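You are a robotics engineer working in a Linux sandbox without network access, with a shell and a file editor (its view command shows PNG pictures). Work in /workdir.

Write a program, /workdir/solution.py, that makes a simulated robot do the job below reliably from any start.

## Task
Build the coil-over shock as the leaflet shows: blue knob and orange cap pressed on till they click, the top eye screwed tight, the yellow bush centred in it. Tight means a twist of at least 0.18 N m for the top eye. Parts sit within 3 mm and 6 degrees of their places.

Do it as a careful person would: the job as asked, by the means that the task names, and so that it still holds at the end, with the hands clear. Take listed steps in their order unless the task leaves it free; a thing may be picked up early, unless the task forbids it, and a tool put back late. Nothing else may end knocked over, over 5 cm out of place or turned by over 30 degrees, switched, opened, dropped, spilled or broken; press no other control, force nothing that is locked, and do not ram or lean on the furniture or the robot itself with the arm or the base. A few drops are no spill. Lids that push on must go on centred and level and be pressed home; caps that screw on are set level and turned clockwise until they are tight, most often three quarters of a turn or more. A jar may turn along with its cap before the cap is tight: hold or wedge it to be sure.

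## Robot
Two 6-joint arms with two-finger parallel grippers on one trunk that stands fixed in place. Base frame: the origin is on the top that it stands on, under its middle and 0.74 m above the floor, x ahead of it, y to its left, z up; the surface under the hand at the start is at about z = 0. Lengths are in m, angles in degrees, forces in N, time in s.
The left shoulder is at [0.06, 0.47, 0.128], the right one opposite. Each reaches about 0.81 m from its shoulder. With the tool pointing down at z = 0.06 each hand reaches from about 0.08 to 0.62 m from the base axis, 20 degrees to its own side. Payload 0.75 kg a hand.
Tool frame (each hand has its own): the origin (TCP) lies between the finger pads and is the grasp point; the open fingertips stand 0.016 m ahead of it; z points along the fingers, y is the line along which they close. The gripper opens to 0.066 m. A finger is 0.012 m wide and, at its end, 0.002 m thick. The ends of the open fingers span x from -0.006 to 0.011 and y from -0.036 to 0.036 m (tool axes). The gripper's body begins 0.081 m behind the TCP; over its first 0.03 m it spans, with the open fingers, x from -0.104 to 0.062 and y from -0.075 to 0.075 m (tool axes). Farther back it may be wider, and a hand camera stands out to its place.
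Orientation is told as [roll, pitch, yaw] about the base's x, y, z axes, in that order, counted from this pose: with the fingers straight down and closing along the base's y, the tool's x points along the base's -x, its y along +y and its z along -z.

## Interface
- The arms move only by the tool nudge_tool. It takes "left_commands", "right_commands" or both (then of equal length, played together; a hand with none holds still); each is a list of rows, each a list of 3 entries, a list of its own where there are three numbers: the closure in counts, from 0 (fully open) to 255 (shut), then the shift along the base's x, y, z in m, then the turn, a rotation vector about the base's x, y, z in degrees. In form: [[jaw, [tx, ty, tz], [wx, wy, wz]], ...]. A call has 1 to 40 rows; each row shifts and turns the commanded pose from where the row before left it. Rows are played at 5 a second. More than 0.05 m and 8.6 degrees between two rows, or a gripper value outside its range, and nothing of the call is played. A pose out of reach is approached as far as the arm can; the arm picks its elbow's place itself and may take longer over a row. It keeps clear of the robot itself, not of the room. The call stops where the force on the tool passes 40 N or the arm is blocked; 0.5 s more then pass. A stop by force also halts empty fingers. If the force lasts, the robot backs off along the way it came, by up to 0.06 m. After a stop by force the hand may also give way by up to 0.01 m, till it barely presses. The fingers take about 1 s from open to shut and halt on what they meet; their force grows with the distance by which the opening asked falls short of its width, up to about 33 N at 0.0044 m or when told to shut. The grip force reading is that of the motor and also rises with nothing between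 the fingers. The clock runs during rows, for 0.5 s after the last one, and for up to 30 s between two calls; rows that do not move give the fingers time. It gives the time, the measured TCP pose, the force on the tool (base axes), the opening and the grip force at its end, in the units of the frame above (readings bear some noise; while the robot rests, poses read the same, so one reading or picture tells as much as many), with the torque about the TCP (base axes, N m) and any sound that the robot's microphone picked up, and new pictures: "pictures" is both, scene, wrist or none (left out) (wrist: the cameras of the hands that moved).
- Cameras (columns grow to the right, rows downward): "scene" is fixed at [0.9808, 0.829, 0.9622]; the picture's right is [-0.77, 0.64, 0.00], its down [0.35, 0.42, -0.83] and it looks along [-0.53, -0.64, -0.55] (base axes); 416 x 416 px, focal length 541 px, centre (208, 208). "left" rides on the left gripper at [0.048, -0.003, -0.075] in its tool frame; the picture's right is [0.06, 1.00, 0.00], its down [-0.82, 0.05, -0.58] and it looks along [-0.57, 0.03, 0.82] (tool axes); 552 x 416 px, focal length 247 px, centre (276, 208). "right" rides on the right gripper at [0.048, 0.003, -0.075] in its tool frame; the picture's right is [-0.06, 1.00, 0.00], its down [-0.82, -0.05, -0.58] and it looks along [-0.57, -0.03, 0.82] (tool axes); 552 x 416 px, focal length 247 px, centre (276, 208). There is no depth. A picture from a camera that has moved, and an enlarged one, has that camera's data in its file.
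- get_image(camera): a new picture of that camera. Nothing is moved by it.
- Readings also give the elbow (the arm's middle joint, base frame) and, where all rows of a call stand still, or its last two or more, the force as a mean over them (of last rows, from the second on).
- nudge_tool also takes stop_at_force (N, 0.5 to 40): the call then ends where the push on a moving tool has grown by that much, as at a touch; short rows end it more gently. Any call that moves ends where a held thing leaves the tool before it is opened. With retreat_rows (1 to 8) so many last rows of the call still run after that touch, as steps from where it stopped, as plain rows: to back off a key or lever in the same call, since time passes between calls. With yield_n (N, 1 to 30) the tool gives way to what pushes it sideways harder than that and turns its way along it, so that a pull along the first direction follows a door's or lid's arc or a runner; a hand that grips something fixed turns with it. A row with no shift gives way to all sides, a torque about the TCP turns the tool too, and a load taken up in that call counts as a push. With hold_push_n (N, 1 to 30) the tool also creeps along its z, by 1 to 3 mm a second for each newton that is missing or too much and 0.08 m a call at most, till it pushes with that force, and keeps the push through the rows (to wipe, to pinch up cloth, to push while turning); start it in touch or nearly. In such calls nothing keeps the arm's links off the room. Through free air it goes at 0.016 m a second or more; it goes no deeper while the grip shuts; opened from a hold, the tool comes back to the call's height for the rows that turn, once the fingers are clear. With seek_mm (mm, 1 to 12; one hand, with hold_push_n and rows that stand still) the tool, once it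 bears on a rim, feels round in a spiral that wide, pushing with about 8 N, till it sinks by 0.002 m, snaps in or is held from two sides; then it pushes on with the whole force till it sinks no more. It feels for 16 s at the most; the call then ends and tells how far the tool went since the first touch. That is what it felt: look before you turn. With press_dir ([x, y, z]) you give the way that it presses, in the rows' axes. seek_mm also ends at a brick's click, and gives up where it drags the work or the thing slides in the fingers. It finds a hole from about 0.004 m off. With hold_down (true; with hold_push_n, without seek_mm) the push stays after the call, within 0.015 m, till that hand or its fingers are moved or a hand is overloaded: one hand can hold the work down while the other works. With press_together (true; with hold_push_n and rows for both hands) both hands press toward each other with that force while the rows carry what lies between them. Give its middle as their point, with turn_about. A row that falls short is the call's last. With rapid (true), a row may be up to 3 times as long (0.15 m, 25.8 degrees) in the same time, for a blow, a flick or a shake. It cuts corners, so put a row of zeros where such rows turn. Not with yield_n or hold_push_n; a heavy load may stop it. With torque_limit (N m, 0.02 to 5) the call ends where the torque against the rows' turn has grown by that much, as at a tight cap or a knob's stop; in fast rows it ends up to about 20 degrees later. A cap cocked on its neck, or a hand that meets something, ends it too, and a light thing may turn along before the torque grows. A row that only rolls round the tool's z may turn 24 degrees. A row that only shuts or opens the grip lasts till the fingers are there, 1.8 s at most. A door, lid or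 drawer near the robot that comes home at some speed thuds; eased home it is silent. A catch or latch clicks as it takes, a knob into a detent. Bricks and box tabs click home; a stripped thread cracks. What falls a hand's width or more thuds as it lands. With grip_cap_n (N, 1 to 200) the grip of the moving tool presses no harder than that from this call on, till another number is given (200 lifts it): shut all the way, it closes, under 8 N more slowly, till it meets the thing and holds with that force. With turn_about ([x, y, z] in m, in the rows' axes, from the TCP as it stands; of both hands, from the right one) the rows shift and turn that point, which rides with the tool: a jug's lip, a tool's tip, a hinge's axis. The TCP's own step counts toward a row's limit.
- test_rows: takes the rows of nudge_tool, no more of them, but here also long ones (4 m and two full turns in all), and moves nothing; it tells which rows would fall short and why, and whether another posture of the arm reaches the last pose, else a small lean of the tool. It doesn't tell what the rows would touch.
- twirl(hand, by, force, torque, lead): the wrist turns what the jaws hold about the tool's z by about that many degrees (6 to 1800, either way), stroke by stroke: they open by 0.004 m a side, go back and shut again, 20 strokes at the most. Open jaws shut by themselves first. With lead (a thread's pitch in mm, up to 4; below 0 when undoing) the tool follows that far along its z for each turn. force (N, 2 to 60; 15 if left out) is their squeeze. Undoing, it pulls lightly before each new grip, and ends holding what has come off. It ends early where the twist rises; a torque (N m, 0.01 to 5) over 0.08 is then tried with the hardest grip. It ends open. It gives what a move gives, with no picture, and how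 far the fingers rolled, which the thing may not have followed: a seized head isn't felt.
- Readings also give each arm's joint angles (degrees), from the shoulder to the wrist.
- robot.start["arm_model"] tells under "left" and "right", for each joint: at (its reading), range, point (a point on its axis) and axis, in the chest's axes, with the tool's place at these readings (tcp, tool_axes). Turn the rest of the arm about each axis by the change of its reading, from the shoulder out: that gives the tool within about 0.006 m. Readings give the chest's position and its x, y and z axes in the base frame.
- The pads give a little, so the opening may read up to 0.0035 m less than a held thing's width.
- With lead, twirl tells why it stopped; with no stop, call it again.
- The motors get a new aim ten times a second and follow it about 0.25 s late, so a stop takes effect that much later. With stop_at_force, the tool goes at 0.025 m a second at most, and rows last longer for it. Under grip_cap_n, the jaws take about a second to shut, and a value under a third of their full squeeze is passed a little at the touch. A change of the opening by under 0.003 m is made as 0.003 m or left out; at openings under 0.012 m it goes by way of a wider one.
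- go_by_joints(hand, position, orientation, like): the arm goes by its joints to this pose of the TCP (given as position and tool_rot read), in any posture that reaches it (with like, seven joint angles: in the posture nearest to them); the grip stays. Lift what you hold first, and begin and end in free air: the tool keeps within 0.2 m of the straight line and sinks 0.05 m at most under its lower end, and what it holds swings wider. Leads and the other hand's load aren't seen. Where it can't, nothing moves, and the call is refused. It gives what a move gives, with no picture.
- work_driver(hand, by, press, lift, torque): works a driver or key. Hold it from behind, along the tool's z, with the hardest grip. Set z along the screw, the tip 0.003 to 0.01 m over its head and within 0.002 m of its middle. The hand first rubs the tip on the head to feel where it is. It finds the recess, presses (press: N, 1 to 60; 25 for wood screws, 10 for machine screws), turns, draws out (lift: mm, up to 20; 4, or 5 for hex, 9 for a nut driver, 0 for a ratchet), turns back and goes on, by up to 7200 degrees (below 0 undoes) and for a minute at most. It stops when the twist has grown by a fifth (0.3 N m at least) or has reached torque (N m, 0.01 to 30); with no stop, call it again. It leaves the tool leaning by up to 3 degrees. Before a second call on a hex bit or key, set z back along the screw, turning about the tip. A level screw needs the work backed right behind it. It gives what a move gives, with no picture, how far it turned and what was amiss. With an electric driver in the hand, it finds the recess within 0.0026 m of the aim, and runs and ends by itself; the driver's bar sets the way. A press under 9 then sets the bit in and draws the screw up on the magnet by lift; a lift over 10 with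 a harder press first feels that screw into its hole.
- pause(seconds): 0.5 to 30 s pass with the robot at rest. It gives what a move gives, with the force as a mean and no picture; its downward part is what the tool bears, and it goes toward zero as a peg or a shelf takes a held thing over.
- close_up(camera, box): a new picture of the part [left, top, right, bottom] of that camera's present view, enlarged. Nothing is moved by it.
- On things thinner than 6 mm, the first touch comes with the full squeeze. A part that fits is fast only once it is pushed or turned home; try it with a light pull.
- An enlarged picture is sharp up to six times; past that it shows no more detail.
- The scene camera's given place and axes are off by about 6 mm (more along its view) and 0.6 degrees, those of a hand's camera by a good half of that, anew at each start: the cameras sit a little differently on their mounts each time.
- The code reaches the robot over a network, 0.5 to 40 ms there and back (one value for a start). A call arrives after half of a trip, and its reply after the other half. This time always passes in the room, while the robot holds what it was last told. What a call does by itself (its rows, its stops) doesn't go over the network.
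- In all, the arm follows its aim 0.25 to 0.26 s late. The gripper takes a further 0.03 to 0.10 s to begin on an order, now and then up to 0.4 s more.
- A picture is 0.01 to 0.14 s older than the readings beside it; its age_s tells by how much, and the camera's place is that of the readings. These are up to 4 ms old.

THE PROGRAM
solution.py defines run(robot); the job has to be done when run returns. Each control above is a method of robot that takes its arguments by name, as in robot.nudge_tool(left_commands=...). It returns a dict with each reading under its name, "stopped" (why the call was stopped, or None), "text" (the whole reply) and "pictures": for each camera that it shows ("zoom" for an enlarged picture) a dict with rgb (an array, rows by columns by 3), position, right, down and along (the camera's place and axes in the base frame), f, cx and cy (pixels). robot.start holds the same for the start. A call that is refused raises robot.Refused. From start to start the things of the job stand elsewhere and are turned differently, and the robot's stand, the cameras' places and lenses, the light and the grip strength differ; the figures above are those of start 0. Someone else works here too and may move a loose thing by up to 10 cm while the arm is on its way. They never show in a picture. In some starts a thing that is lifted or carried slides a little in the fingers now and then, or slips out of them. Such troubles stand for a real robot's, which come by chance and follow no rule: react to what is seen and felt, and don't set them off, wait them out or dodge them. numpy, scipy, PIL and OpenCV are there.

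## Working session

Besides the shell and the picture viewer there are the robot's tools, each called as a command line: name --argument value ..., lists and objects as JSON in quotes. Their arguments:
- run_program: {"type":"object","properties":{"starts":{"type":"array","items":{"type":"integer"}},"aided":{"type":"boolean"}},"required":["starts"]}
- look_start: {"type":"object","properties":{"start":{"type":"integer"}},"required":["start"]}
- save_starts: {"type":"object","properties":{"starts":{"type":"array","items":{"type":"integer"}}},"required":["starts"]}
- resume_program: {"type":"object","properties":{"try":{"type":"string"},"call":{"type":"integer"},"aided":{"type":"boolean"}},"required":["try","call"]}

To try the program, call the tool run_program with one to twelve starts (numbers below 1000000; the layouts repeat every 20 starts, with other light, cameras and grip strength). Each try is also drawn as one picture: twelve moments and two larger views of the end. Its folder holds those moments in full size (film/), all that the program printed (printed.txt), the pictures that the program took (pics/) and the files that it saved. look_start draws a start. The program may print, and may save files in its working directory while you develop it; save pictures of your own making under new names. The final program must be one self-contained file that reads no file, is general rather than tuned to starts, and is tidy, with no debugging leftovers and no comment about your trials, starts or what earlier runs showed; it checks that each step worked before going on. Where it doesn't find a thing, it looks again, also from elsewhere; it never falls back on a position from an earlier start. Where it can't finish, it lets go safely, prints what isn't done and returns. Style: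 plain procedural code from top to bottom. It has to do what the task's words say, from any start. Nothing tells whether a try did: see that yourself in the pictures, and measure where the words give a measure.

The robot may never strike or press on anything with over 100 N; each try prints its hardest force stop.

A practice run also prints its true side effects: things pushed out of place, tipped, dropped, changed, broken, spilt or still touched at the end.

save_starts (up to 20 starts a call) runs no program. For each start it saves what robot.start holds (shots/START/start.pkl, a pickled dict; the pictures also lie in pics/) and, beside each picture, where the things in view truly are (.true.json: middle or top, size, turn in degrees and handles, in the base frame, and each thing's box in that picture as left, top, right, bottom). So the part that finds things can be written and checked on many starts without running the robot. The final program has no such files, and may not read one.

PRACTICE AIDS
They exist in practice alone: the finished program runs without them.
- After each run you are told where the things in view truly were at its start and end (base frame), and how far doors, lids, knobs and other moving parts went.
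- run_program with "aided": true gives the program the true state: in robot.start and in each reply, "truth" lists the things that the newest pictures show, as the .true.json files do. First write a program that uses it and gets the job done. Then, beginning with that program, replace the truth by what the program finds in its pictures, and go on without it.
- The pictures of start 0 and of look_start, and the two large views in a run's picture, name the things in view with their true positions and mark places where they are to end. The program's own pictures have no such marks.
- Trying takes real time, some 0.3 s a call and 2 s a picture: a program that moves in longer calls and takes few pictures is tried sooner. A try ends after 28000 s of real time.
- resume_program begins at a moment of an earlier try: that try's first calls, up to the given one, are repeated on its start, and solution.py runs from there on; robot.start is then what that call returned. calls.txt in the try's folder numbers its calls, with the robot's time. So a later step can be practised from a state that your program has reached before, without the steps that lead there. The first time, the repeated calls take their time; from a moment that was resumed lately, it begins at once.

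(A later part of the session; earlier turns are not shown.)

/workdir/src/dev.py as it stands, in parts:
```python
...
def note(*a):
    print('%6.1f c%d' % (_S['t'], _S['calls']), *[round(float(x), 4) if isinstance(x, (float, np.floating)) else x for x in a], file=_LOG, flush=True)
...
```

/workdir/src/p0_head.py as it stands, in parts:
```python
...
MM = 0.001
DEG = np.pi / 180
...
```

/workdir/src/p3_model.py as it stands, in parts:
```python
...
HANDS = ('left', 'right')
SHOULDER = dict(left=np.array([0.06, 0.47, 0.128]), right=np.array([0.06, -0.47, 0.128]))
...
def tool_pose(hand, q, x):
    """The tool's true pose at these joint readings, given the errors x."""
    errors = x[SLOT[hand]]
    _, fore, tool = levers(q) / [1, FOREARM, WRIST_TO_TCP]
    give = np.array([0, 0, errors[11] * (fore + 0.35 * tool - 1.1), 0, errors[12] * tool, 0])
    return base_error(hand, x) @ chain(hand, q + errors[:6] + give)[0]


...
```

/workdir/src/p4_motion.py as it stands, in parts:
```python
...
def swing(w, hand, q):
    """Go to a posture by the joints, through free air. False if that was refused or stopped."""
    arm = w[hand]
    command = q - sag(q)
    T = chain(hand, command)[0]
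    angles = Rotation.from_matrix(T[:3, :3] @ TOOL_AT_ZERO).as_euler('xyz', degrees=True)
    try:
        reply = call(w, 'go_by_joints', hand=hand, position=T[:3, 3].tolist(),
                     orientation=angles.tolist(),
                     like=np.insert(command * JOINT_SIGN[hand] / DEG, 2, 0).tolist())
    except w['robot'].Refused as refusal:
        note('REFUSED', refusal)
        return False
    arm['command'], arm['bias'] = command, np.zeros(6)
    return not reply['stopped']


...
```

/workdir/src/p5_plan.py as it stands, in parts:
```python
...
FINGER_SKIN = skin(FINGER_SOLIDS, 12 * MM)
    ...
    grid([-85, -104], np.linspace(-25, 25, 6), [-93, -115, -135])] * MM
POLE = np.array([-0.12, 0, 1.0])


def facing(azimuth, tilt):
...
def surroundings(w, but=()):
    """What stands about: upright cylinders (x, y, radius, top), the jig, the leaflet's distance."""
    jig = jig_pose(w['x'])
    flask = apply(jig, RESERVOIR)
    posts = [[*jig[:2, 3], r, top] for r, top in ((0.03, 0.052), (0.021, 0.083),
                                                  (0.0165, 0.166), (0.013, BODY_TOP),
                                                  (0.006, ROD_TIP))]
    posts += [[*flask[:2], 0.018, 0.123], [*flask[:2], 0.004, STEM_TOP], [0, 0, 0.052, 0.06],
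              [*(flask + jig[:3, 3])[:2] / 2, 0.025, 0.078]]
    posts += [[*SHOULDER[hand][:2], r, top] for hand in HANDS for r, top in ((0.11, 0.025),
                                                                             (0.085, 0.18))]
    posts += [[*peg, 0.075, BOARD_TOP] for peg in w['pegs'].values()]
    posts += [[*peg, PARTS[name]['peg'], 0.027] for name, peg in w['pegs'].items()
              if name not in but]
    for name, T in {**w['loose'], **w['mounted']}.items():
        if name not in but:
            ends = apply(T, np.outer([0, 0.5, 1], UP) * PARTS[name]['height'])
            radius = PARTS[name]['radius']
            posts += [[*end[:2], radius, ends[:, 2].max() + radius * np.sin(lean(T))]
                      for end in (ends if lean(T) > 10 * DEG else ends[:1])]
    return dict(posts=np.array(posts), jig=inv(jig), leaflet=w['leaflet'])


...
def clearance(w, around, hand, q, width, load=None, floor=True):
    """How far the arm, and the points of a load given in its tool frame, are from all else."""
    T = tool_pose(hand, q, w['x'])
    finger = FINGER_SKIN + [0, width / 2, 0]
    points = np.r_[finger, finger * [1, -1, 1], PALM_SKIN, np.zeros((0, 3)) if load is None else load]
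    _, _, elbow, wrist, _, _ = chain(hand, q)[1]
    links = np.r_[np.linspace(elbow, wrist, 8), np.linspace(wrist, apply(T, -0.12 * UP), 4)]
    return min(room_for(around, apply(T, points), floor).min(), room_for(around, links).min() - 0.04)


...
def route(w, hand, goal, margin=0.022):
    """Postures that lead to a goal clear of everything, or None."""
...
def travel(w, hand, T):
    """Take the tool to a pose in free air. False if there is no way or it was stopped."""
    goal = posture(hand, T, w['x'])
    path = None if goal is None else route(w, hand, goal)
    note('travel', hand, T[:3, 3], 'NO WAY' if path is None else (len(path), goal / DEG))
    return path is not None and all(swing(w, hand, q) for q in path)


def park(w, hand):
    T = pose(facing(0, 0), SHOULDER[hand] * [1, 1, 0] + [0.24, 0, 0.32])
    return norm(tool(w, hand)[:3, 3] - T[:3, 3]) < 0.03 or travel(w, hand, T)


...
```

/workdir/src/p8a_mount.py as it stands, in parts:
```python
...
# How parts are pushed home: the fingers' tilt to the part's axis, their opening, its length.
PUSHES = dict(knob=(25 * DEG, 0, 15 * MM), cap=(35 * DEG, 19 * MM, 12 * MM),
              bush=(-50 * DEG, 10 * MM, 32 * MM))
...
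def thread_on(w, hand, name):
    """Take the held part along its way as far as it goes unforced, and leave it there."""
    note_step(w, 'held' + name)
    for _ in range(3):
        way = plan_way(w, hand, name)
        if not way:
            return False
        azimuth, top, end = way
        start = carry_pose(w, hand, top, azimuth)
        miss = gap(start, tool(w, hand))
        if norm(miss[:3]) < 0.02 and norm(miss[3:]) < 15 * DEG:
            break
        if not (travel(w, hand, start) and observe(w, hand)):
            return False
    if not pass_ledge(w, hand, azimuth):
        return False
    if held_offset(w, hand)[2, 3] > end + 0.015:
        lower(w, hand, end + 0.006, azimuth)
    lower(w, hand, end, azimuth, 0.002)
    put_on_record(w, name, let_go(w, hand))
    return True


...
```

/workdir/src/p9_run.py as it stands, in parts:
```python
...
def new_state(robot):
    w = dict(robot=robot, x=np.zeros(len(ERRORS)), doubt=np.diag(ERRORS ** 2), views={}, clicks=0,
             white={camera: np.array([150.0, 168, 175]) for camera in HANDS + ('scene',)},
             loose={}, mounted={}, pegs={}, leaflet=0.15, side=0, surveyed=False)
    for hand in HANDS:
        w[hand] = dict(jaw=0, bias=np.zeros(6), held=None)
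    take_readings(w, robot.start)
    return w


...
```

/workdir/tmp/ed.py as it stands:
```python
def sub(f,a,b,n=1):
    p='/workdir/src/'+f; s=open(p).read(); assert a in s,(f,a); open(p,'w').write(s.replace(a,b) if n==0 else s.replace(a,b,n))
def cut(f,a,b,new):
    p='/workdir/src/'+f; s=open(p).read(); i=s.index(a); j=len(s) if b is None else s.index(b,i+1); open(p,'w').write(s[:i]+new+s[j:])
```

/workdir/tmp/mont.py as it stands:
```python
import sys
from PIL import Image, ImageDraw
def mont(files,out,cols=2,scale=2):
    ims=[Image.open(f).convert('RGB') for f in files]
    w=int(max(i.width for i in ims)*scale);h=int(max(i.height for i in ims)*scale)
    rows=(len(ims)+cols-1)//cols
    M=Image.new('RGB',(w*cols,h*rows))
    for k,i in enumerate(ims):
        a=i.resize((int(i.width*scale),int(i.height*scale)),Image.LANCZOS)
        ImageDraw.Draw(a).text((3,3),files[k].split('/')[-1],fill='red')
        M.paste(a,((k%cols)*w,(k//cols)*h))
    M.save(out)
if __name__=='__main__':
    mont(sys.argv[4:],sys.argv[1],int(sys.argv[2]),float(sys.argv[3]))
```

```bash
cd /workdir && python3 - <<'E'
exec(open('tmp/ed.py').read())
sub('p5_plan.py',"""    posts += [[*SHOULDER[hand][:2], r, top] for hand in HANDS for r, top in ((0.11, 0.025),
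                                                                             (0.085, 0.18))]
""","""    posts += [[x, SHOULDER[hand][1], r, top] for hand in HANDS for x, r, top in ARM_BASE]
""")
sub('p5_plan.py',"POLE = np.array([-0.12, 0, 1.0])\n","POLE = np.array([-0.12, 0, 1.0])\nARM_BASE = [(0.06, 0.11, 0.025), (0.06, 0.085, 0.18), (-0.03, 0.07, 0.085), (-0.095, 0.075, 0.085)]\n")
sub('p5_plan.py',"""    T = tool_pose(hand, q, w['x'])
    finger = FINGER_SKIN""","""    if any(abs(q - refused).max() < 10 * DEG for refused in w[hand]['refused']):
        return -1
    T = tool_pose(hand, q, w['x'])
    finger = FINGER_SKIN""")
sub('p4_motion.py',"        note('REFUSED', refusal)\n","        note('REFUSED', refusal, q / DEG)\n        arm['refused'].append(q)\n")
sub('p9_run.py',"held=None)","held=None, refused=[])")
cut('p5_plan.py',"    path = None if goal is None else route(w, hand, goal)","def park(",'''    for _ in range(3):
        path = None if goal is None else route(w, hand, goal)
        note('travel', hand, T[:3, 3], 'NO WAY' if path is None else (len(path), goal / DEG))
        if path is None:
            break
        if all(swing(w, hand, q) for q in path):
            return True
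    return False


''')
sub('p8a_mount.py',"cap=(35 * DEG, 19 * MM, 12 * MM)","cap=(35 * DEG, 22 * MM, 12 * MM)")
E
python3 build.py; rm resume.txt
```

```text
1881 lines; long: 
```

run_program --starts '[0,1,2,4,5,6]'

```text
start 0: the program ran to its end; ended at 871 s after 659 calls; force stops 0; side effects: none; picture: runs/030_start0/film.png
truly, at the start (base frame, m): preload ring middle [0.315, -0.33, 0.006], turned 99.0 degrees; thrust seat middle [0.014, 0.165, 0.027], turned 87.0 degrees; helper spring middle [0.149, -0.219, 0.014], turned 95.0 degrees; spring coupler middle [0.198, 0.22, 0.009], turned 73.0 degrees; travel packer middle [0.09, 0.16, 0.025], turned 87.0 degrees; bump cone middle [0.222, -0.31, 0.015], turned 108.0 degrees; main spring middle [0.016, -0.194, 0.051], turned 52.0 degrees; top perch middle [0.148, -0.304, 0.007], turned 74.0 degrees; eye bush middle [0.084, 0.261, 0.032], turned 87.0 degrees; body cap middle [0.258, 0.045, 0.006], turned 125.0 degrees; top eye middle [0.004, 0.265, 0.046], turned 87.0 degrees; adjuster knob middle [0.317, -0.226, 0.008], turned 107.0 degrees
truly, at the end (base frame, m): preload ring middle [0.13, -0.09, 0.088], turned 29.0 degrees; thrust seat middle [0.13, -0.09, 0.098], turned -121.0 degrees; helper spring middle [0.131, -0.089, 0.112], turned -3.0 degrees; spring coupler middle [0.13, -0.09, 0.13], turned -178.0 degrees; travel packer middle [0.13, -0.09, 0.18], turned 89.0 degrees; bump cone middle [0.13, -0.09, 0.197], turned -75.0 degrees; main spring middle [0.129, -0.091, 0.185], turned 37.0 degrees; top perch middle [0.13, -0.09, 0.237], turned -40.0 degrees; eye bush middle [0.13, -0.091, 0.274], turned 176.0 degrees; body cap middle [0.13, -0.09, 0.171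], turned 108.0 degrees; top eye middle [0.13, -0.09, 0.267], turned 176.0 degrees; adjuster knob middle [0.13, -0.005, 0.13], turned 138.0 degrees

start 1: the program ran to its end; ended at 163 s after 136 calls; force stops 1, the hardest at 87 N; side effects: none; picture: runs/030_start1/film.png
truly, at the start (base frame, m): preload ring middle [0.023, 0.236, 0.006], turned -74.0 degrees; thrust seat middle [0.288, -0.255, 0.027], turned -94.0 degrees; helper spring middle [0.103, 0.076, 0.014], turned -70.0 degrees; spring coupler middle [0.036, -0.335, 0.009], turned -103.0 degrees; travel packer middle [0.213, -0.249, 0.025], turned -94.0 degrees; bump cone middle [0.177, 0.298, 0.015], turned -101.0 degrees; main spring middle [0.278, 0.146, 0.051], turned -129.0 degrees; top perch middle [0.161, 0.201, 0.007], turned -119.0 degrees; eye bush middle [0.216, -0.349, 0.032], turned -94.0 degrees; body cap middle [0.131, -0.217, 0.006], turned -110.0 degrees; top eye middle [0.296, -0.356, 0.046], turned -94.0 degrees; adjuster knob middle [0.022, 0.154, 0.008], turned -61.0 degrees; spring board middle [0.255, -0.302, 0.014], turned -94.0 degrees; leaflet middle [0.484, -0.042, 0.133], turned -85.0 degrees
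truly, at the end (base frame, m): preload ring middle [0.023, 0.236, 0.006], turned -74.0 degrees; thrust seat middle [0.288, -0.255, 0.027], turned -94.0 degrees; spring coupler middle [0.036, -0.335, 0.009], turned -103.0 degrees; travel packer middle [0.213, -0.249, 0.025], turned -94.0 degrees; bump cone middle [0.179, 0.298, 0.015], turned -102.0 degrees; main spring middle [0.278, 0.146, 0.051], turned -129.0 degrees; top perch middle [0.161, 0.201, 0.007], turned -119.0 degrees; eye bush middle [0.216, -0.349, 0.032], turned -94.0 degrees; body cap middle [0.131, -0.217, 0.006], turned -110.0 degrees; top eye middle [0.296, -0.356, 0.046], turned -94.0 degrees; adjuster knob middle [-0.014, 0.196, 0.008], turned -60.0 degrees
Not done: knob

start 2: the program ran to its end; ended at 965 s after 741 calls; force stops 0; side effects: none; picture: runs/030_start2/film.png
truly, at the start (base frame, m): preload ring middle [-0.009, 0.332, 0.006], turned -72.0 degrees; thrust seat middle [0.198, -0.168, 0.027], turned -81.0 degrees; helper spring middle [0.126, 0.14, 0.014], turned -111.0 degrees; spring coupler middle [0.012, -0.301, 0.009], turned -82.0 degrees; travel packer middle [0.123, -0.18, 0.025], turned -81.0 degrees; bump cone middle [0.093, 0.33, 0.015], turned -99.0 degrees; main spring middle [0.189, 0.242, 0.051], turned -104.0 degrees; top perch middle [0.091, 0.251, 0.007], turned -77.0 degrees; eye bush middle [0.15, -0.277, 0.032], turned -81.0 degrees; body cap middle [0.024, -0.162, 0.006], turned -75.0 degrees; top eye middle [0.229, -0.264, 0.046], turned -81.0 degrees; adjuster knob middle [0.027, 0.104, 0.008], turned -110.0 degrees; leaflet middle [0.416, 0.033, 0.133], turned -97.0 degrees; spring board middle [0.176, -0.222,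 0.014], turned -81.0 degrees
truly, at the end (base frame, m): preload ring middle [0.12, 0.04, 0.088], turned 97.0 degrees; thrust seat middle [0.12, 0.04, 0.098], turned 150.0 degrees; helper spring middle [0.12, 0.04, 0.112], turned 180.0 degrees; spring coupler middle [0.12, 0.04, 0.13], turned 122.0 degrees; travel packer middle [0.12, 0.04, 0.18], turned -75.0 degrees; bump cone middle [0.12, 0.04, 0.197], turned -150.0 degrees; main spring middle [0.12, 0.04, 0.185], turned -126.0 degrees; top perch middle [0.12, 0.04, 0.237], turned -110.0 degrees; eye bush middle [0.119, 0.04, 0.274], turned 74.0 degrees; body cap middle [0.12, 0.04, 0.171], turned 22.0 degrees; top eye middle [0.12, 0.04, 0.267], turned 74.0 degrees; adjuster knob middle [0.12, -0.045, 0.13], turned 87.0 degrees; spring board middle [0.176, -0.221, 0.014], turned -81.0 degrees

start 4: the program ran to its end; ended at 701 s after 625 calls; force stops 0; side effects: none; picture: runs/030_start4/film.png
truly, at the start (base frame, m): preload ring middle [0.227, -0.385, 0.006], turned 98.0 degrees; thrust seat middle [0.009, 0.203, 0.027], turned 73.0 degrees; helper spring middle [0.173, -0.185, 0.014], turned 112.0 degrees; spring coupler middle [0.213, 0.246, 0.009], turned 111.0 degrees; travel packer middle [0.082, 0.181, 0.025], turned 73.0 degrees; bump cone middle [0.273, -0.315, 0.015], turned 122.0 degrees; main spring middle [-0.005, -0.226, 0.051], turned 78.0 degrees; top perch middle [0.114, -0.311, 0.007], turned 75.0 degrees; eye bush middle [0.101, 0.28, 0.032], turned 73.0 degrees; body cap middle [0.232, 0.145, 0.006], turned 76.0 degrees; top eye middle [0.024, 0.303, 0.046], turned 73.0 degrees; adjuster knob middle [0.327, -0.184, 0.008], turned 56.0 degrees
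truly, at the end (base frame, m): preload ring middle [0.13, -0.09, 0.088], turned 29.0 degrees; thrust seat middle [0.13, -0.09, 0.099], turned -32.0 degrees; helper spring middle [0.13, -0.09, 0.112], turned 46.0 degrees; spring coupler middle [0.13, -0.09, 0.13], turned -132.0 degrees; bump cone middle [0.13, -0.09, 0.197], turned -61.0 degrees; main spring middle [0.13, -0.091, 0.185], turned 52.0 degrees; top perch middle [0.13, -0.09, 0.238], turned -145.0 degrees; eye bush middle [0.099, 0.28, 0.032], turned 72.0 degrees; body cap middle [0.13, -0.09, 0.171], turned 58.0 degrees; top eye middle [0.023, 0.304, 0.046], turned 72.0 degrees; adjuster knob middle [0.13, -0.005, 0.13], turned 84.0 degrees; leaflet middle [-0.183, -0.08, 0.133], turned 94.0 degrees; spring board middle [0.05, 0.243, 0.014], turned 72.0 degrees
Not done: eye

start 5: the program ran to its end; ended at 891 s after 688 calls; force stops 1, the hardest at 123 N; side effects: none; picture: runs/030_start5/film.png
truly, at the start (base frame, m): preload ring middle [0.023, 0.229, 0.006], turned -64.0 degrees; thrust seat middle [0.274, -0.269, 0.027], turned -109.0 degrees; helper spring middle [0.194, 0.127, 0.014], turned -63.0 degrees; spring coupler middle [0.012, -0.337, 0.009], turned -103.0 degrees; travel packer middle [0.202, -0.243, 0.025], turned -109.0 degrees; main spring middle [0.231, 0.246, 0.051], turned -90.0 degrees; top perch middle [0.153, 0.234, 0.007], turned -77.0 degrees; eye bush middle [0.179, -0.341, 0.032], turned -109.0 degrees; body cap middle [-0.004, -0.209, 0.006], turned -111.0 degrees; top eye middle [0.255, -0.368, 0.046], turned -109.0 degrees; spring board middle [0.229, -0.306, 0.014], turned -109.0 degrees; leaflet middle [0.483, -0.031, 0.133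], turned -97.0 degrees
truly, at the end (base frame, m): preload ring middle [0.17, -0.01, 0.088], turned 89.0 degrees; thrust seat middle [0.17, -0.01, 0.098], turned 38.0 degrees; helper spring middle [0.17, -0.01, 0.112], turned 83.0 degrees; spring coupler middle [0.17, -0.01, 0.13], turned 80.0 degrees; travel packer middle [0.17, -0.01, 0.18], turned -91.0 degrees; bump cone middle [0.17, -0.01, 0.197], turned -166.0 degrees; main spring middle [0.171, -0.009, 0.185], turned -114.0 degrees; top perch middle [0.17, -0.01, 0.237], turned -86.0 degrees; eye bush middle [0.171, -0.009, 0.274], turned 155.0 degrees; body cap middle [0.17, -0.01, 0.171], turned 79.0 degrees; top eye middle [0.17, -0.01, 0.267], turned 156.0 degrees; adjuster knob middle [0.17, -0.095, 0.13], turned -108.0 degrees; spring board middle [0.227, -0.306, 0.014], turned -109.0 degrees

start 6: the program ran to its end; ended at 848 s after 637 calls; force stops 0; side effects: none; picture: runs/030_start6/film.png
truly, at the start (base frame, m): preload ring middle [0.288, -0.312, 0.006], turned 60.0 degrees; thrust seat middle [0.049, 0.158, 0.027], turned 114.0 degrees; helper spring middle [0.056, -0.193, 0.014], turned 50.0 degrees; spring coupler middle [0.276, 0.256, 0.009], turned 67.0 degrees; travel packer middle [0.119, 0.188, 0.025], turned 114.0 degrees; bump cone middle [0.22, -0.41, 0.015], turned 60.0 degrees; main spring middle [0.027, -0.287, 0.051], turned 79.0 degrees; top perch middle [0.142, -0.223, 0.007], turned 104.0 degrees; eye bush middle [0.068, 0.275, 0.032], turned 114.0 degrees; body cap middle [0.25, 0.173, 0.006], turned 96.0 degrees; top eye middle [-0.005, 0.243, 0.046], turned 114.0 degrees; adjuster knob middle [0.262, -0.186, 0.008], turned 123.0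 degrees
truly, at the end (base frame, m): preload ring middle [0.13, -0.09, 0.088], turned -118.0 degrees; thrust seat middle [0.13, -0.09, 0.098], turned 123.0 degrees; helper spring middle [0.13, -0.089, 0.112], turned -38.0 degrees; spring coupler middle [0.13, -0.09, 0.13], turned 174.0 degrees; travel packer middle [0.13, -0.09, 0.18], turned 107.0 degrees; bump cone middle [0.13, -0.09, 0.197], turned -122.0 degrees; main spring middle [0.13, -0.091, 0.185], turned 124.0 degrees; top perch middle [0.13, -0.09, 0.237], turned 115.0 degrees; eye bush middle [0.128, -0.09, 0.274], turned 86.0 degrees; body cap middle [0.13, -0.09, 0.171], turned 71.0 degrees; top eye middle [0.13, -0.09, 0.267], turned -95.0 degrees; leaflet middle [-0.171, -0.145, 0.133], turned 90.0 degrees; spring board middle [0.057, 0.216, 0.014], turned 114.0 degrees
Not done: bush
```

```bash
cd /workdir; cat > tmp/lg.sh <<'E'
#!/bin/bash
# usage: lg.sh run [regex] [width] [from-regex]
sed -n "/${4:-.}/,\$p" runs/$1*/log.txt | grep -E "${2:-REPLY|REFUSED|found again|staging|WIGGLE|FAILED|NO WAY}" | sed 's/np.float64//g; s/array//g; s/  */ /g; s/\[ /[/g; s/\([0-9]\.[0-9][0-9][0-9]\)[0-9]*/\1/g' | cut -c1-${3:-170}
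E
for s in 0 1 2 4 5 6; do echo "== $s"; tmp/lg.sh 030_start$s 'REPLY|REFUSED|found again|WIGGLE|FAILED|NO WAY' 200 | grep -v "a click\|snap"; done
```

```text
== 0
 441.3 c380 WIGGLE
 452.6 c390 WIGGLE
 466.9 c403 WIGGLE
 481.0 c416 WIGGLE
 491.6 c426 WIGGLE
 617.3 c539 WIGGLE
 801.8 c594 REPLY nudge_tool stopped in row 27 (right hand): the torque grew by the amount asked; the commanded pose is now the measured one
== 1
 68.6 c40 REFUSED it found no way there; nothing moved [-108.5 -4.52 101. 1.64 99.2 -1.37]
 68.6 c40 REFUSED it found no way there; nothing moved [-108.5 -4.52 101. 1.64 99.2 -1.37]
 68.6 c40 REFUSED it found no way there; nothing moved [-108.5 -4.52 101. 1.64 99.2 -1.37]
 71.8 c45 found again knob 1.668 [-10.26 195.64 0. ]
 79.9 c49 REFUSED it found no way there; nothing moved [-93.44 -19.8 147.44 -24.21 34.64 51.23]
 80.8 c50 REFUSED it found no way there; nothing moved [-93.05 -31.89 127.85 -13.9 64.59 36.56]
 84.3 c53 REFUSED it found no way there; nothing moved [-93.38 -22.97 145.16 -21.05 39.68 47.39]
 86.1 c54 REFUSED it found no way there; nothing moved [-83.96 -14.11 128.93 -15.74 90.36 37.36]
 94.7 c64 found again knob 1.667 [-10.18 195.64 0. ]
 102.6 c68 REFUSED it found no way there; nothing moved [-98.62 -21.58 148.84 -14.05 30.43 27.78]
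 103.5 c69 REFUSED it found no way there; nothing moved [-98.22 -33.62 128.92 -7.06 61.83 18.52]
 106.3 c71 REPLY go_by_joints stopped (left hand): the force on the tool passed its limit at 87 N (the readings are from after the stop); the commanded pose is now the measured one
 108.9 c72 REFUSED it found no way there; nothing moved [-85.95 -0.29 115.79 -2.72 92.77 11.06]
 110.3 c73 REFUSED it found no way there; nothing moved [-77.1 -21.36 140.05 19.75 123. 13.76]
 118.7 c83 found again knob 1.670 [-10.19 195.64 0. ]
 126.5 c87 REFUSED it found no way there; nothing moved [-89.32 -17.19 145.24 -29.56 39.96 69.38]
 127.4 c88 REFUSED it found no way there; nothing moved [-88.94 -29.29 126.13 -18.88 68.42 52.58]
 129.6 c90 REFUSED it found no way there; nothing moved [-89.14 -25.23 137.46 -22.28 54.12 59.19]
 140.2 c101 found again knob 1.680 [-10.21 195.63 0. ]
 149.1 c106 REFUSED it found no way there; nothing moved [-85.63 2.84 107.6 10.33 87.67 -119.12]
 150.5 c107 REFUSED it found no way there; nothing moved [-113.91 0.99 96.71 13.35 105.08 -153.25]
 151.7 c108 REFUSED it found no way there; nothing moved [-114.07 10.17 112.46 13.17 80.58 -158.26]
 163.3 c119 found again knob 1.668 [-10.2 195.64 0. ]
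 163.3 c119 FAILED knob
== 2
 123.6 c92 WIGGLE
 315.4 c261 REFUSED it found no way there; nothing moved [-76.08 -48.74 89.35 -14.94 13.98 -13.45]
 527.5 c457 WIGGLE
 540.0 c468 WIGGLE
 548.5 c475 WIGGLE
 559.9 c485 WIGGLE
 571.3 c496 WIGGLE
 867.9 c655 REPLY nudge_tool stopped in row 18 (left hand): the torque grew by the amount asked; the commanded pose is now the measured one
 913.6 c695 REFUSED it found no way there; nothing moved [57.08 9.43 94.04 -54.82 -18.78 -30.84]
 916.2 c697 REFUSED it found no way there; nothing moved [55.68 12.58 75.37 -66.56 -39.92 -10.14]
 932.5 c713 WIGGLE
== 4
 67.5 c42 found again knob 1.661 [337.31 -248.35 0. ]
 216.7 c174 found again seat 1.306 [4.32 198.62 22. ]
 486.8 c422 WIGGLE
 495.4 c429 WIGGLE
 608.7 c534 REFUSED it found no way there; nothing moved [-44.33 -51.06 65.4 15.68 93.61 15.42]
 620.6 c544 REFUSED it found no way there; nothing moved [-103.92 11.88 81.06 2.86 89.96 1.22]
 620.6 c544 REFUSED it found no way there; nothing moved [-103.92 11.88 81.06 2.86 89.96 1.22]
 620.6 c544 REFUSED it found no way there; nothing moved [-103.92 11.88 81.06 2.86 89.96 1.22]
 623.6 c548 found again eye 0.892 [-124.41 73. 22. ]
 638.4 c558 REFUSED it found no way there; nothing moved [-103.92 11.88 81.06 2.86 89.96 1.22]
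 638.4 c558 REFUSED it found no way there; nothing moved [-103.92 11.88 81.06 2.86 89.96 1.22]
 638.4 c558 REFUSED it found no way there; nothing moved [-103.92 11.88 81.06 2.86 89.96 1.22]
 644.0 c564 found again eye 0.889 [-124.3 73.15 22. ]
 658.4 c574 REFUSED it found no way there; nothing moved [-103.92 11.88 81.06 2.86 89.96 1.22]
 658.4 c574 REFUSED it found no way there; nothing moved [-103.92 11.88 81.06 2.86 89.96 1.22]
 658.4 c574 REFUSED it found no way there; nothing moved [-103.92 11.88 81.06 2.86 89.96 1.22]
 661.8 c578 found again eye 0.878 [-124.18 73.06 22. ]
 676.5 c588 REFUSED it found no way there; nothing moved [-103.92 11.88 81.06 2.86 89.96 1.22]
 676.5 c588 REFUSED it found no way there; nothing moved [-103.92 11.88 81.06 2.86 89.96 1.22]
 676.5 c588 REFUSED it found no way there; nothing moved [-103.92 11.88 81.06 2.86 89.96 1.22]
 680.5 c593 found again eye 0.873 [-124.26 62.38 22. ]
 694.8 c603 REFUSED it found no way there; nothing moved [-103.92 11.88 81.06 2.86 89.96 1.22]
 694.8 c603 REFUSED it found no way there; nothing moved [-103.92 11.88 81.06 2.86 89.96 1.22]
 694.8 c603 REFUSED it found no way there; nothing moved [-103.92 11.88 81.06 2.86 89.96 1.22]
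 696.7 c604 REPLY go_by_joints stopped (left hand): the arm was blocked (arm near the robot's body); the commanded pose is now the measured one
 701.3 c609 found again eye 0.878 [-124.33 62.67 22. ]
 701.3 c609 FAILED eye
== 5
 422.4 c369 REPLY nudge_tool left hand out of reach, approached as far as the arm can: row 1 (row 1: the arm would meet the robot's body; short by 0.009 m and 0.0 degrees)
 423.1 c370 REPLY nudge_tool left hand out of reach, approached as far as the arm can: row 1 (row 1: the arm would meet the robot's body; short by 0.019 m and 2.0 degrees)
 423.8 c371 REPLY nudge_tool left hand out of reach, approached as far as the arm can: row 1 (row 1: the arm would meet the robot's body; short by 0.012 m and 1.0 degrees)
 424.6 c372 REPLY nudge_tool left hand out of reach, approached as far as the arm can: row 1 (row 1: the arm would meet the robot's body; short by 0.012 m and 1.0 degrees)
 425.3 c373 REPLY nudge_tool left hand out of reach, approached as far as the arm can: row 1 (row 1: the arm would meet the robot's body; short by 0.012 m and 1.0 degrees)
 426.0 c374 REPLY nudge_tool left hand out of reach, approached as far as the arm can: row 1 (row 1: the arm would meet the robot's body; short by 0.011 m and 1.0 degrees)
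 426.7 c375 REPLY nudge_tool left hand out of reach, approached as far as the arm can: row 1 (row 1: the arm would meet the robot's body; short by 0.013 m and 1.0 degrees)
 427.4 c376 REPLY nudge_tool left hand out of reach, approached as far as the arm can: row 1 (row 1: the arm would meet the robot's body; short by 0.013 m and 1.0 degrees)
 428.2 c377 REPLY nudge_tool left hand out of reach, approached as far as the arm can: row 1 (row 1: the arm would meet the robot's body; short by 0.013 m and 1.0 degrees)
 441.7 c388 found again cone 1.327 [157.22 313.63 0. ]
 450.8 c396 REPLY nudge_tool left hand out of reach, approached as far as the arm can: row 1 (row 1: the arm would meet the robot's body; short by 0.006 m and 0.0 degrees)
 451.5 c397 REPLY nudge_tool left hand out of reach, approached as far as the arm can: row 1 (row 1: the arm would meet the robot's body; short by 0.018 m and 2.0 degrees)
 452.2 c398 REPLY nudge_tool left hand out of reach, approached as far as the arm can: row 1 (row 1: the arm would meet the robot's body; short by 0.012 m and 1.0 degrees)
 452.9 c399 REPLY nudge_tool left hand out of reach, approached as far as the arm can: row 1 (row 1: the arm would meet the robot's body; short by 0.011 m and 1.0 degrees)
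 453.7 c400 REPLY nudge_tool left hand out of reach, approached as far as the arm can: row 1 (row 1: the arm would meet the robot's body; short by 0.011 m and 1.0 degrees)
 454.4 c401 REPLY nudge_tool left hand out of reach, approached as far as the arm can: row 1 (row 1: the arm would meet the robot's body; short by 0.01 m and 1.0 degrees)
 455.1 c402 REPLY nudge_tool left hand out of reach, approached as far as the arm can: row 1 (row 1: the arm would meet the robot's body; short by 0.012 m and 1.0 degrees)
 455.8 c403 REPLY nudge_tool left hand out of reach, approached as far as the arm can: row 1 (row 1: the arm would meet the robot's body; short by 0.011 m and 1.0 degrees)
 456.6 c404 REPLY nudge_tool left hand out of reach, approached as far as the arm can: row 1 (row 1: the arm would meet the robot's body; short by 0.012 m and 1.0 degrees)
 472.6 c420 WIGGLE
 479.5 c424 REPLY nudge_tool stopped in row 6 (left hand): the force on the tool passed its limit at 123 N (the readings are from after the stop); the commanded pose is now the measured one
 581.7 c517 WIGGLE
 814.2 c615 REPLY nudge_tool stopped in row 7 (right hand): the torque grew by the amount asked; the commanded pose is now the measured one
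== 6
 79.7 c54 WIGGLE
 155.4 c120 REFUSED it found no way there; nothing moved [83.3 -60.95 144.84 11.02 4.61 9.14]
 258.5 c214 found again coupler 1.485 [281.22 310.04 0. ]
 369.1 c319 WIGGLE
 424.6 c366 WIGGLE
 526.1 c459 found again eye 1.330 [-7.88 245.97 22. ]
 563.6 c492 WIGGLE
 750.3 c548 REPLY nudge_tool stopped in row 11 (right hand): the torque grew by the amount asked; the commanded pose is now the measured one
 798.8 c592 REFUSED it found no way there; nothing moved [-55.04 31.71 64.05 3.91 2.44 81.44]
 824.5 c615 WIGGLE
 848.1 c635 FAILED bush
```

```bash
cd /workdir && tmp/lg.sh 030_start1 . 190 'STEP knob' | head -32 | grep -v candidate; grep -E "^c(39|40|70|71) " runs/030_start1/raw.txt | grep -oE "^c[0-9]+|left_(position|joint angles|ft_force): \[[^]]*\]" | tr '\n' ' '; echo; tmp/lg.sh 030_start4 . 190 'STEP eye' | head -32 | grep -v candidate
```

```text
 24.8 c29 ======== STEP knob
 24.8 c29 plan knob {'hand': 'right', 'azimuth': (2.201), 'tilt': 0.523, 'low': (0.004), 'ease': (0.848)}
 56.6 c30 travel right [0.04 0.14 0.06] (4, ([85.98, 39.73, 65.47, 25.2 , 53.6 , -50.5 ]))
 62.2 c35 see#46 right knob OK sc0.86 rk1.59 su0.2 n105 [-1.51 1.43 0.07 -0.05 -0.02 0.02]
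 63.9 c36 settle 1 [-1.46 -0.28 -0.61 -0.08 0.16 -0.02] [-0.03 -0.01 -0.04 0. 0.01 0. ]
 63.9 c37 see#47 right knob NO sc0.21 rk0.25 su23.8 n95 [-15.04 15.55 1.53 0.08 0.02 0.13]
 65.6 c38 travel left [-0.03 0.2 0.2 ] (3, ([-108.5 , -4.52, 101. , 1.64, 99.2 , -1.37]))
 68.6 c40 REFUSED it found no way there; nothing moved [-108.5 -4.52 101. 1.64 99.2 -1.37]
 68.6 c40 travel left [-0.03 0.2 0.2 ] (1, ([-108.5 , -4.52, 101. , 1.64, 99.2 , -1.37]))
 68.6 c40 REFUSED it found no way there; nothing moved [-108.5 -4.52 101. 1.64 99.2 -1.37]
 68.6 c40 travel left [-0.03 0.2 0.2 ] (1, ([-108.5 , -4.52, 101. , 1.64, 99.2 , -1.37]))
 68.6 c40 REFUSED it found no way there; nothing moved [-108.5 -4.52 101. 1.64 99.2 -1.37]
 68.6 c40 travel left [-0.03 0.2 0.3 ] (1, ([-108.36, -3.71, 80.87, 1.64, 118.52, -1.34]))
 70.3 c42 travel left [0.09 0.18 0.2 ] (1, ([-84.34, -10.78, 106.85, 1.46, 89.84, -1.21]))
 71.8 c45 found again knob 1.668 [-10.26 195.64 0. ]
 71.8 c45 travel left [0.3 0.47 0.32] (2, ([-0.21, -19.94, 92.73, 1.77, 108.83, -1.59]))
 75.7 c47 staging knob ({'hand': 'left', 'azimuth': (-2.205), 'tilt': (0.436), 'low': (0.004), 'ease': (0.824)}, ([0.03, -0.12, 0. ]), {'hand': 'left', 'azimuth': (-2.773), 'tilt': (0.436), 
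 78.1 c48 travel left [-0. 0.21 0.06] (2, ([-93.44, -19.8 , 147.44, -24.21, 34.64, 51.23]))
 79.9 c49 REFUSED it found no way there; nothing moved [-93.44 -19.8 147.44 -24.21 34.64 51.23]
 79.9 c49 travel left [-0. 0.21 0.06] (3, ([-93.44, -19.8 , 147.44, -24.21, 34.64, 51.23]))
 80.8 c50 REFUSED it found no way there; nothing moved [-93.05 -31.89 127.85 -13.9 64.59 36.56]
 80.8 c50 travel left [-0. 0.21 0.06] (5, ([-93.44, -19.8 , 147.44, -24.21, 34.64, 51.23]))
 84.3 c53 REFUSED it found no way there; nothing moved [-93.38 -22.97 145.16 -21.05 39.68 47.39]
 86.1 c54 travel left [-0.05 0.24 0.2 ] (2, ([-116.48, -10.92, 107.85, 1.7 , 98.68, -1.38]))
 86.1 c54 REFUSED it found no way there; nothing moved [-83.96 -14.11 128.93 -15.74 90.36 37.36]
 86.1 c54 travel left [-0.05 0.24 0.2 ] (4, ([-116.48, -10.92, 107.85, 1.7 , 98.68, -1.38]))
 91.0 c59 travel left [0.05 0.22 0.2 ] (3, ([-92.27, -17.28, 113.03, 1.49, 90.06, -1.16]))
 94.7 c64 found again knob 1.667 [-10.18 195.64 0. ]
 94.7 c64 travel left [0.3 0.47 0.32] (2, ([-0.21, -19.94, 92.73, 1.77, 108.83, -1.59]))
 98.6 c66 staging knob ({'hand': 'left', 'azimuth': (-2.013), 'tilt': (0.436), 'low': (0.004), 'ease': (0.795)}, ([0.03, -0.12, 0. ]), {'hand': 'left', 'azimuth': (-2.581), 'tilt': (0.436), 
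c39 left_position: [0.2689, 0.3208, 0.2903] left_ft_force: [-0.5, -1.0, 4.6] left_joint angles: [35.9, -15.7, 0.0, 94.9, -0.6, 104.8, 0.3] c40 left_position: [0.147, 0.2131, 0.2515] left_ft_force: [0.9, -0.8, 4.3] left_joint angles: [72.1, -10.6, 0.0, 97.8, -1.2, 102.0, 0.8] c70 left_position: [0.2297, 0.2454, 0.2481] left_ft_force: [0.1, 1.1, -5.0] left_joint angles: [49.4, -19.7, 0.0, 106.9, 4.9, 85.2, -10.6] c71 left_position: [0.1543, 0.2932, 0.051] left_ft_force: [-1.5, 0.9, -4.2] left_joint angles: [55.3, 10.8, 0.0, 123.8, 6.6, 86.3, -24.2] 
 601.5 c529 ======== STEP eye
 601.5 c529 travel right [0.3 -0.47 0.32] (3, ([-1.89, -19.45, 92. , 4.32, 106.93, -0.29]))
 605.7 c532 plan eye {'hand': 'left', 'azimuth': (4.607), 'tilt': 0.610, 'low': (0.026), 'ease': (0.814)}
 607.5 c533 travel left [-0.12 0.1 0.1 ] (5, ([-124.21, -1.14, 124.66, 35.34, 26.73, -50.12]))
 608.7 c534 REFUSED it found no way there; nothing moved [-44.33 -51.06 65.4 15.68 93.61 15.42]
 608.7 c534 travel left [-0.12 0.1 0.1 ] (5, ([-124.21, -1.14, 124.66, 35.34, 26.73, -50.12]))
 615.7 c540 see#242 left eye NO sc0.40 rk0.65 su3.9 n187 [3.03 6.49 -0.69 -0.02 -0.28 8.4 ]
 617.6 c541 travel left [-0.18 0.14 0.2 ] (2, ([-127.93, 19.5 , 71.44, 2.63, 102.17, 1.2 ]))
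 620.6 c544 travel left [-0.03 0.08 0.2 ] (1, ([-103.92, 11.88, 81.06, 2.86, 89.96, 1.22]))
 620.6 c544 REFUSED it found no way there; nothing moved [-103.92 11.88 81.06 2.86 89.96 1.22]
 620.6 c544 travel left [-0.03 0.08 0.2 ] (1, ([-103.92, 11.88, 81.06, 2.86, 89.96, 1.22]))
 620.6 c544 REFUSED it found no way there; nothing moved [-103.92 11.88 81.06 2.86 89.96 1.22]
 620.6 c544 travel left [-0.03 0.08 0.2 ] (1, ([-103.92, 11.88, 81.06, 2.86, 89.96, 1.22]))
 620.6 c544 REFUSED it found no way there; nothing moved [-103.92 11.88 81.06 2.86 89.96 1.22]
 620.6 c544 travel left [-0.03 0.08 0.3 ] (2, ([-104.05, 15.11, 57.03, 2.89, 110.75, 1.27]))
 623.6 c548 found again eye 0.892 [-124.41 73. 22. ]
 623.6 c548 plan eye {'hand': 'left', 'azimuth': (4.607), 'tilt': 0.610, 'low': (0.026), 'ease': (0.808)}
 628.1 c549 travel left [-0.12 0.1 0.1 ] (4, ([-124.21, -1.14, 124.66, 35.34, 26.73, -50.12]))
 633.5 c554 see#243 left eye NO sc0.34 rk0.50 su16.2 n180 [-14.36 7.55 -0.2 -0.06 0.01 -15.09]
 635.4 c555 travel left [-0.18 0.14 0.2 ] (2, ([-127.93, 19.5 , 71.44, 2.63, 102.17, 1.2 ]))
 638.4 c558 travel left [-0.03 0.08 0.2 ] (1, ([-103.92, 11.88, 81.06, 2.86, 89.96, 1.22]))
 638.4 c558 REFUSED it found no way there; nothing moved [-103.92 11.88 81.06 2.86 89.96 1.22]
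 638.4 c558 travel left [-0.03 0.08 0.2 ] (1, ([-103.92, 11.88, 81.06, 2.86, 89.96, 1.22]))
 638.4 c558 REFUSED it found no way there; nothing moved [-103.92 11.88 81.06 2.86 89.96 1.22]
 638.4 c558 travel left [-0.03 0.08 0.2 ] (1, ([-103.92, 11.88, 81.06, 2.86, 89.96, 1.22]))
 638.4 c558 REFUSED it found no way there; nothing moved [-103.92 11.88 81.06 2.86 89.96 1.22]
 638.4 c558 travel left [-0.03 0.08 0.3 ] (4, ([-104.05, 15.11, 57.03, 2.89, 110.75, 1.27]))
```

```bash
cd /workdir && tmp/lg.sh 030_start5 'plan|travel|gripped|held|observed|lowered|WIGGLE|passed|settle|descent|measured|STEP' 170 'STEP cone' | head -44; grep -E "^c(42[0-4]) " runs/030_start5/raw.txt | grep -oE "^c[0-9]+|left_(position|joint angles|ft_force): \[[^]]*\]" | tr '\n' ' '
```

```text
 403.4 c353 ======== STEP cone
 403.4 c353 travel right [0.3 -0.47 0.32] (6, ([-0.06, -21.19, 93.55, 2.49, 105.43, 4.47]))
 411.8 c359 plan cone {'hand': 'left', 'azimuth': (0.253), 'tilt': 0.610, 'low': (0.004), 'ease': (0.736)}
 413.6 c360 travel left [0.12 0.3 0.06] (4, ([-104.35, -13.77, 148.32, 33.41, 68.98, -139.33]))
 421.6 c367 settle 2 [1.37 -1.3 0.15 -0.46 -0.23 0.01] [-0.14 -0.23 -0.07 0. 0.26 0. ]
 426.0 c374 settle 5 [9.84 0.77 -12.42 -0.59 -0.2 -0. ] [-0.8 -0.8 -0.8 0. 0.8 0. ]
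 428.2 c377 settle 2 [11.92 1.05 -15.52 -0.64 -0.22 -0.08] [-0.8 -0.8 -0.8 0. 0.8 0. ]
 430.3 c378 gripped cone 0.0 [-11.39 -1.33 15.62 0.44 0.07 0.22]
 436.5 c381 travel left [0.12 0.26 0.2 ] (3, ([-74.38, -16.32, 114.19, 0.59, 98.2 , -1.61]))
 440.5 c385 travel left [0.2 0.3 0.2] (1, ([-50.26, -23.06, 118.77, 0.61, 90.37, -1.49]))
 441.7 c388 plan cone {'hand': 'left', 'azimuth': (0.329), 'tilt': 0.610, 'low': (0.004), 'ease': (0.736)}
 444.6 c389 travel left [0.14 0.31 0.06] (3, ([-99.41, -13.39, 147.95, 33.62, 68.72, -138.94]))
 449.9 c394 settle 1 [0.61 -1.24 0.64 0.02 -0.12 -0.22] [-0.02 -0.04 0.1 0. -0.02 0. ]
 454.4 c401 settle 5 [8.18 1.27 -10.23 -0.23 0.01 -0.12] [-0.8 -0.8 -0.8 0. 0.8 0. ]
 456.6 c404 settle 2 [9.96 1.51 -13.36 -0.24 0.01 -0.19] [-0.8 -0.8 -0.8 0. 0.8 0. ]
 458.8 c405 gripped cone 0.016 [-9.66 -1. 12.98 0.37 -0.01 0.31]
 460.7 c407 see#176 left held cone OK sc0.46 rk0.80 su5.6 n132 [3.02 -1.84 -0.1 -0.94 0.62 0.01]
 460.7 c407 ======== STEP heldcone
 460.7 c407 descent cone 0.182 [((-0.384), (4.938), (0.182), 0)]
 460.7 c407 travel left [0.17 0. 0.31] (5, ([-77.01, 1.41, 79.37, 1.63, 64.24, -1.57]))
 467.2 c414 see#177 left held cone OK sc0.48 rk0.88 su0.6 n129 [0.43 -0.04 -0.21 0.63 0.66 0.01]
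 467.2 c414 see#180 scene held cone NO sc0.37 rk0.67 su3.7 n185 [0.17 0.45 0.96 -1.35 -0.27 0.01]
 467.2 c414 observed [0.81 -3.57 273.04] [0.6 -1.46]
 467.2 c414 descent cone 0.182 [((-0.378), (4.938), (0.182), 0)]
 469.6 c416 settle 2 [1.05 0.24 -0.1 -0.06 0.08 0.01] [-0.12 0.25 -0.33 0. 0.13 0. ]
 469.6 c418 see#181 left held cone OK sc0.49 rk0.89 su0.6 n128 [0.56 -0.05 -0.22 0.64 -0.19 0.01]
 469.6 c418 see#184 scene held cone NO sc0.37 rk0.68 su4.1 n186 [-0.16 0.74 0.95 -1.21 0.25 0. ]
 469.6 c418 observed [-0.37 -0.18 263.12] [-0.27 -0.71]
 470.9 c419 settle 1 [0.48 -0.37 0.28 -0.15 -0.11 -0.01] [-0.13 0.25 -0.34 0. 0.19 0. ]
 472.6 c420 lowered 0.253 [-0.18 0.44 258.08] [1.5 -10. 7. ]
 472.6 c420 WIGGLE
 477.6 c423 see#185 left held cone OK sc0.45 rk0.81 su4.1 n130 [-0.85 -1.16 -0.31 -1.61 1.05 -0.05]
 477.6 c423 see#188 scene held cone NO sc0.37 rk0.66 su2.5 n182 [0.21 0.31 0.77 -1.01 -0.6 0.02]
 477.6 c423 observed [-1.99 -0.28 256.02] [1.07 2.07]
 479.5 c424 REPLY nudge_tool stopped in row 6 (left hand): the force on the tool passed its limit at 123 N (the readings are from after the stop); the commanded pose is n
 479.5 c424 lowered 0.188 [-6.43 3.93 225.45] [1. -1.2 -2.4]
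 484.7 c425 lowered 0.182 [-2.49 1.91 194.76] [-0.6 5.7 12.1]
 488.7 c427 ======== STEP oncone
 488.7 c429 measured cone [-0.22 -0.6 ]
 488.7 c429 ======== STEP spring
 488.7 c429 plan spring {'hand': 'left', 'azimuth': (-0.914), 'tilt': 0.523, 'low': (0.078), 'ease': (0.989)}
 491.6 c430 travel left [0.22 0.26 0.14] (1, ([-52.24, -33.99, 143.83, 0.65, 41.2 , -1.64]))
 495.6 c433 settle 1 [-0.47 0.01 -0.2 -0.13 0.02 0.27] [0.05 0.05 -0.07 0. 0.04 0. ]
 498.0 c435 settle 1 [0.08 -0.16 -0.68 -0.18 -0.02 0.22] [0.06 0.02 -0.15 0. 0.15 0. ]
c420 left_position: [0.1706, 0.007, 0.2902] left_ft_force: [1.5, -10.0, 7.0] left_joint angles: [77.3, -0.6, 0.0, 86.7, -2.0, 56.9, 2.0] c421 left_position: [0.1697, 0.0072, 0.2885] left_ft_force: [-3.5, 9.9, -3.7] left_joint angles: [77.3, -0.6, 0.0, 86.8, -1.9, 57.0, 1.9] c422 c423 c424 left_position: [0.1655, 0.0106, 0.2584] left_ft_force: [1.0, -1.2, -2.4] left_joint angles: [77.7, -0.7, 0.0, 92.2, -1.9, 53.2, 2.0] 
```

```bash
cd /workdir && python3 tmp/mont.py tmp/m.png 2 0.9 runs/030_start5/see/185_* runs/030_start5/see/188_* && grep -E "^c(42[3-6]) " runs/030_start5/raw.txt | grep -oE "^c[0-9]+|left_(position|tool_rot|width|ft_force|gripper_force): (\[[^]]*\]|[0-9.]+)" | tr '\n' ' '; grep -h "gripped" runs/030*/log.txt | awk '{printf "%s %s; ", $4, $5}'
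```

```text
c423 c424 left_position: [0.1655, 0.0106, 0.2584] left_tool_rot: [0.9, -35.4, -76.6] left_ft_force: [1.0, -1.2, -2.4] left_width: 0.0 left_gripper_force: 21.5 c425 left_position: [0.1684, 0.0087, 0.2277] left_tool_rot: [2.5, -36.0, -77.0] left_ft_force: [-0.6, 5.7, 12.1] left_width: 0.0 left_gripper_force: 21.0 c426 left_position: [0.168, 0.0087, 0.2275] left_tool_rot: [2.3, -36.0, -76.9] left_ft_force: [0.1, -1.3, -0.5] left_width: 0.015 left_gripper_force: 0.1 knob 0.0229; knob 0.0229; ring 0.0545; seat 0.0534; helper 0.051; coupler 0.0536; cap 0.0328; packer 0.0296; cone 0.0226; spring 0.0542; perch 0.0539; eye 0.0313; bush 0.0183; knob 0.0232; knob 0.0232; ring 0.0547; ring 0.0547; seat 0.054; helper 0.0509; coupler 0.0536; cap 0.0331; packer 0.0296; cone 0.0236; cone 0.0236; spring 0.0543; perch 0.054; eye 0.0179; bush 0.0182; knob 0.0231; knob 0.0228; ring 0.0544; seat 0.0537; helper 0.051; coupler 0.0537; cap 0.033; packer 0.0296; cone 0.0235; spring 0.0547; perch 0.0537; knob 0.023; knob 0.023; ring 0.0547; seat 0.0538; helper 0.0509; coupler 0.0538; cap 0.033; packer 0.0294; cone 0.0; cone 0.0163; spring 0.0541; perch 0.0538; eye 0.0314; bush 0.0186; knob 0.0228; ring 0.0546; seat 0.0538; helper 0.0511; coupler 0.0533; cap 0.033; packer 0.0295; cone 0.0239; spring 0.0542; perch 0.054; eye 0.0179; bush 0.0185; 
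```

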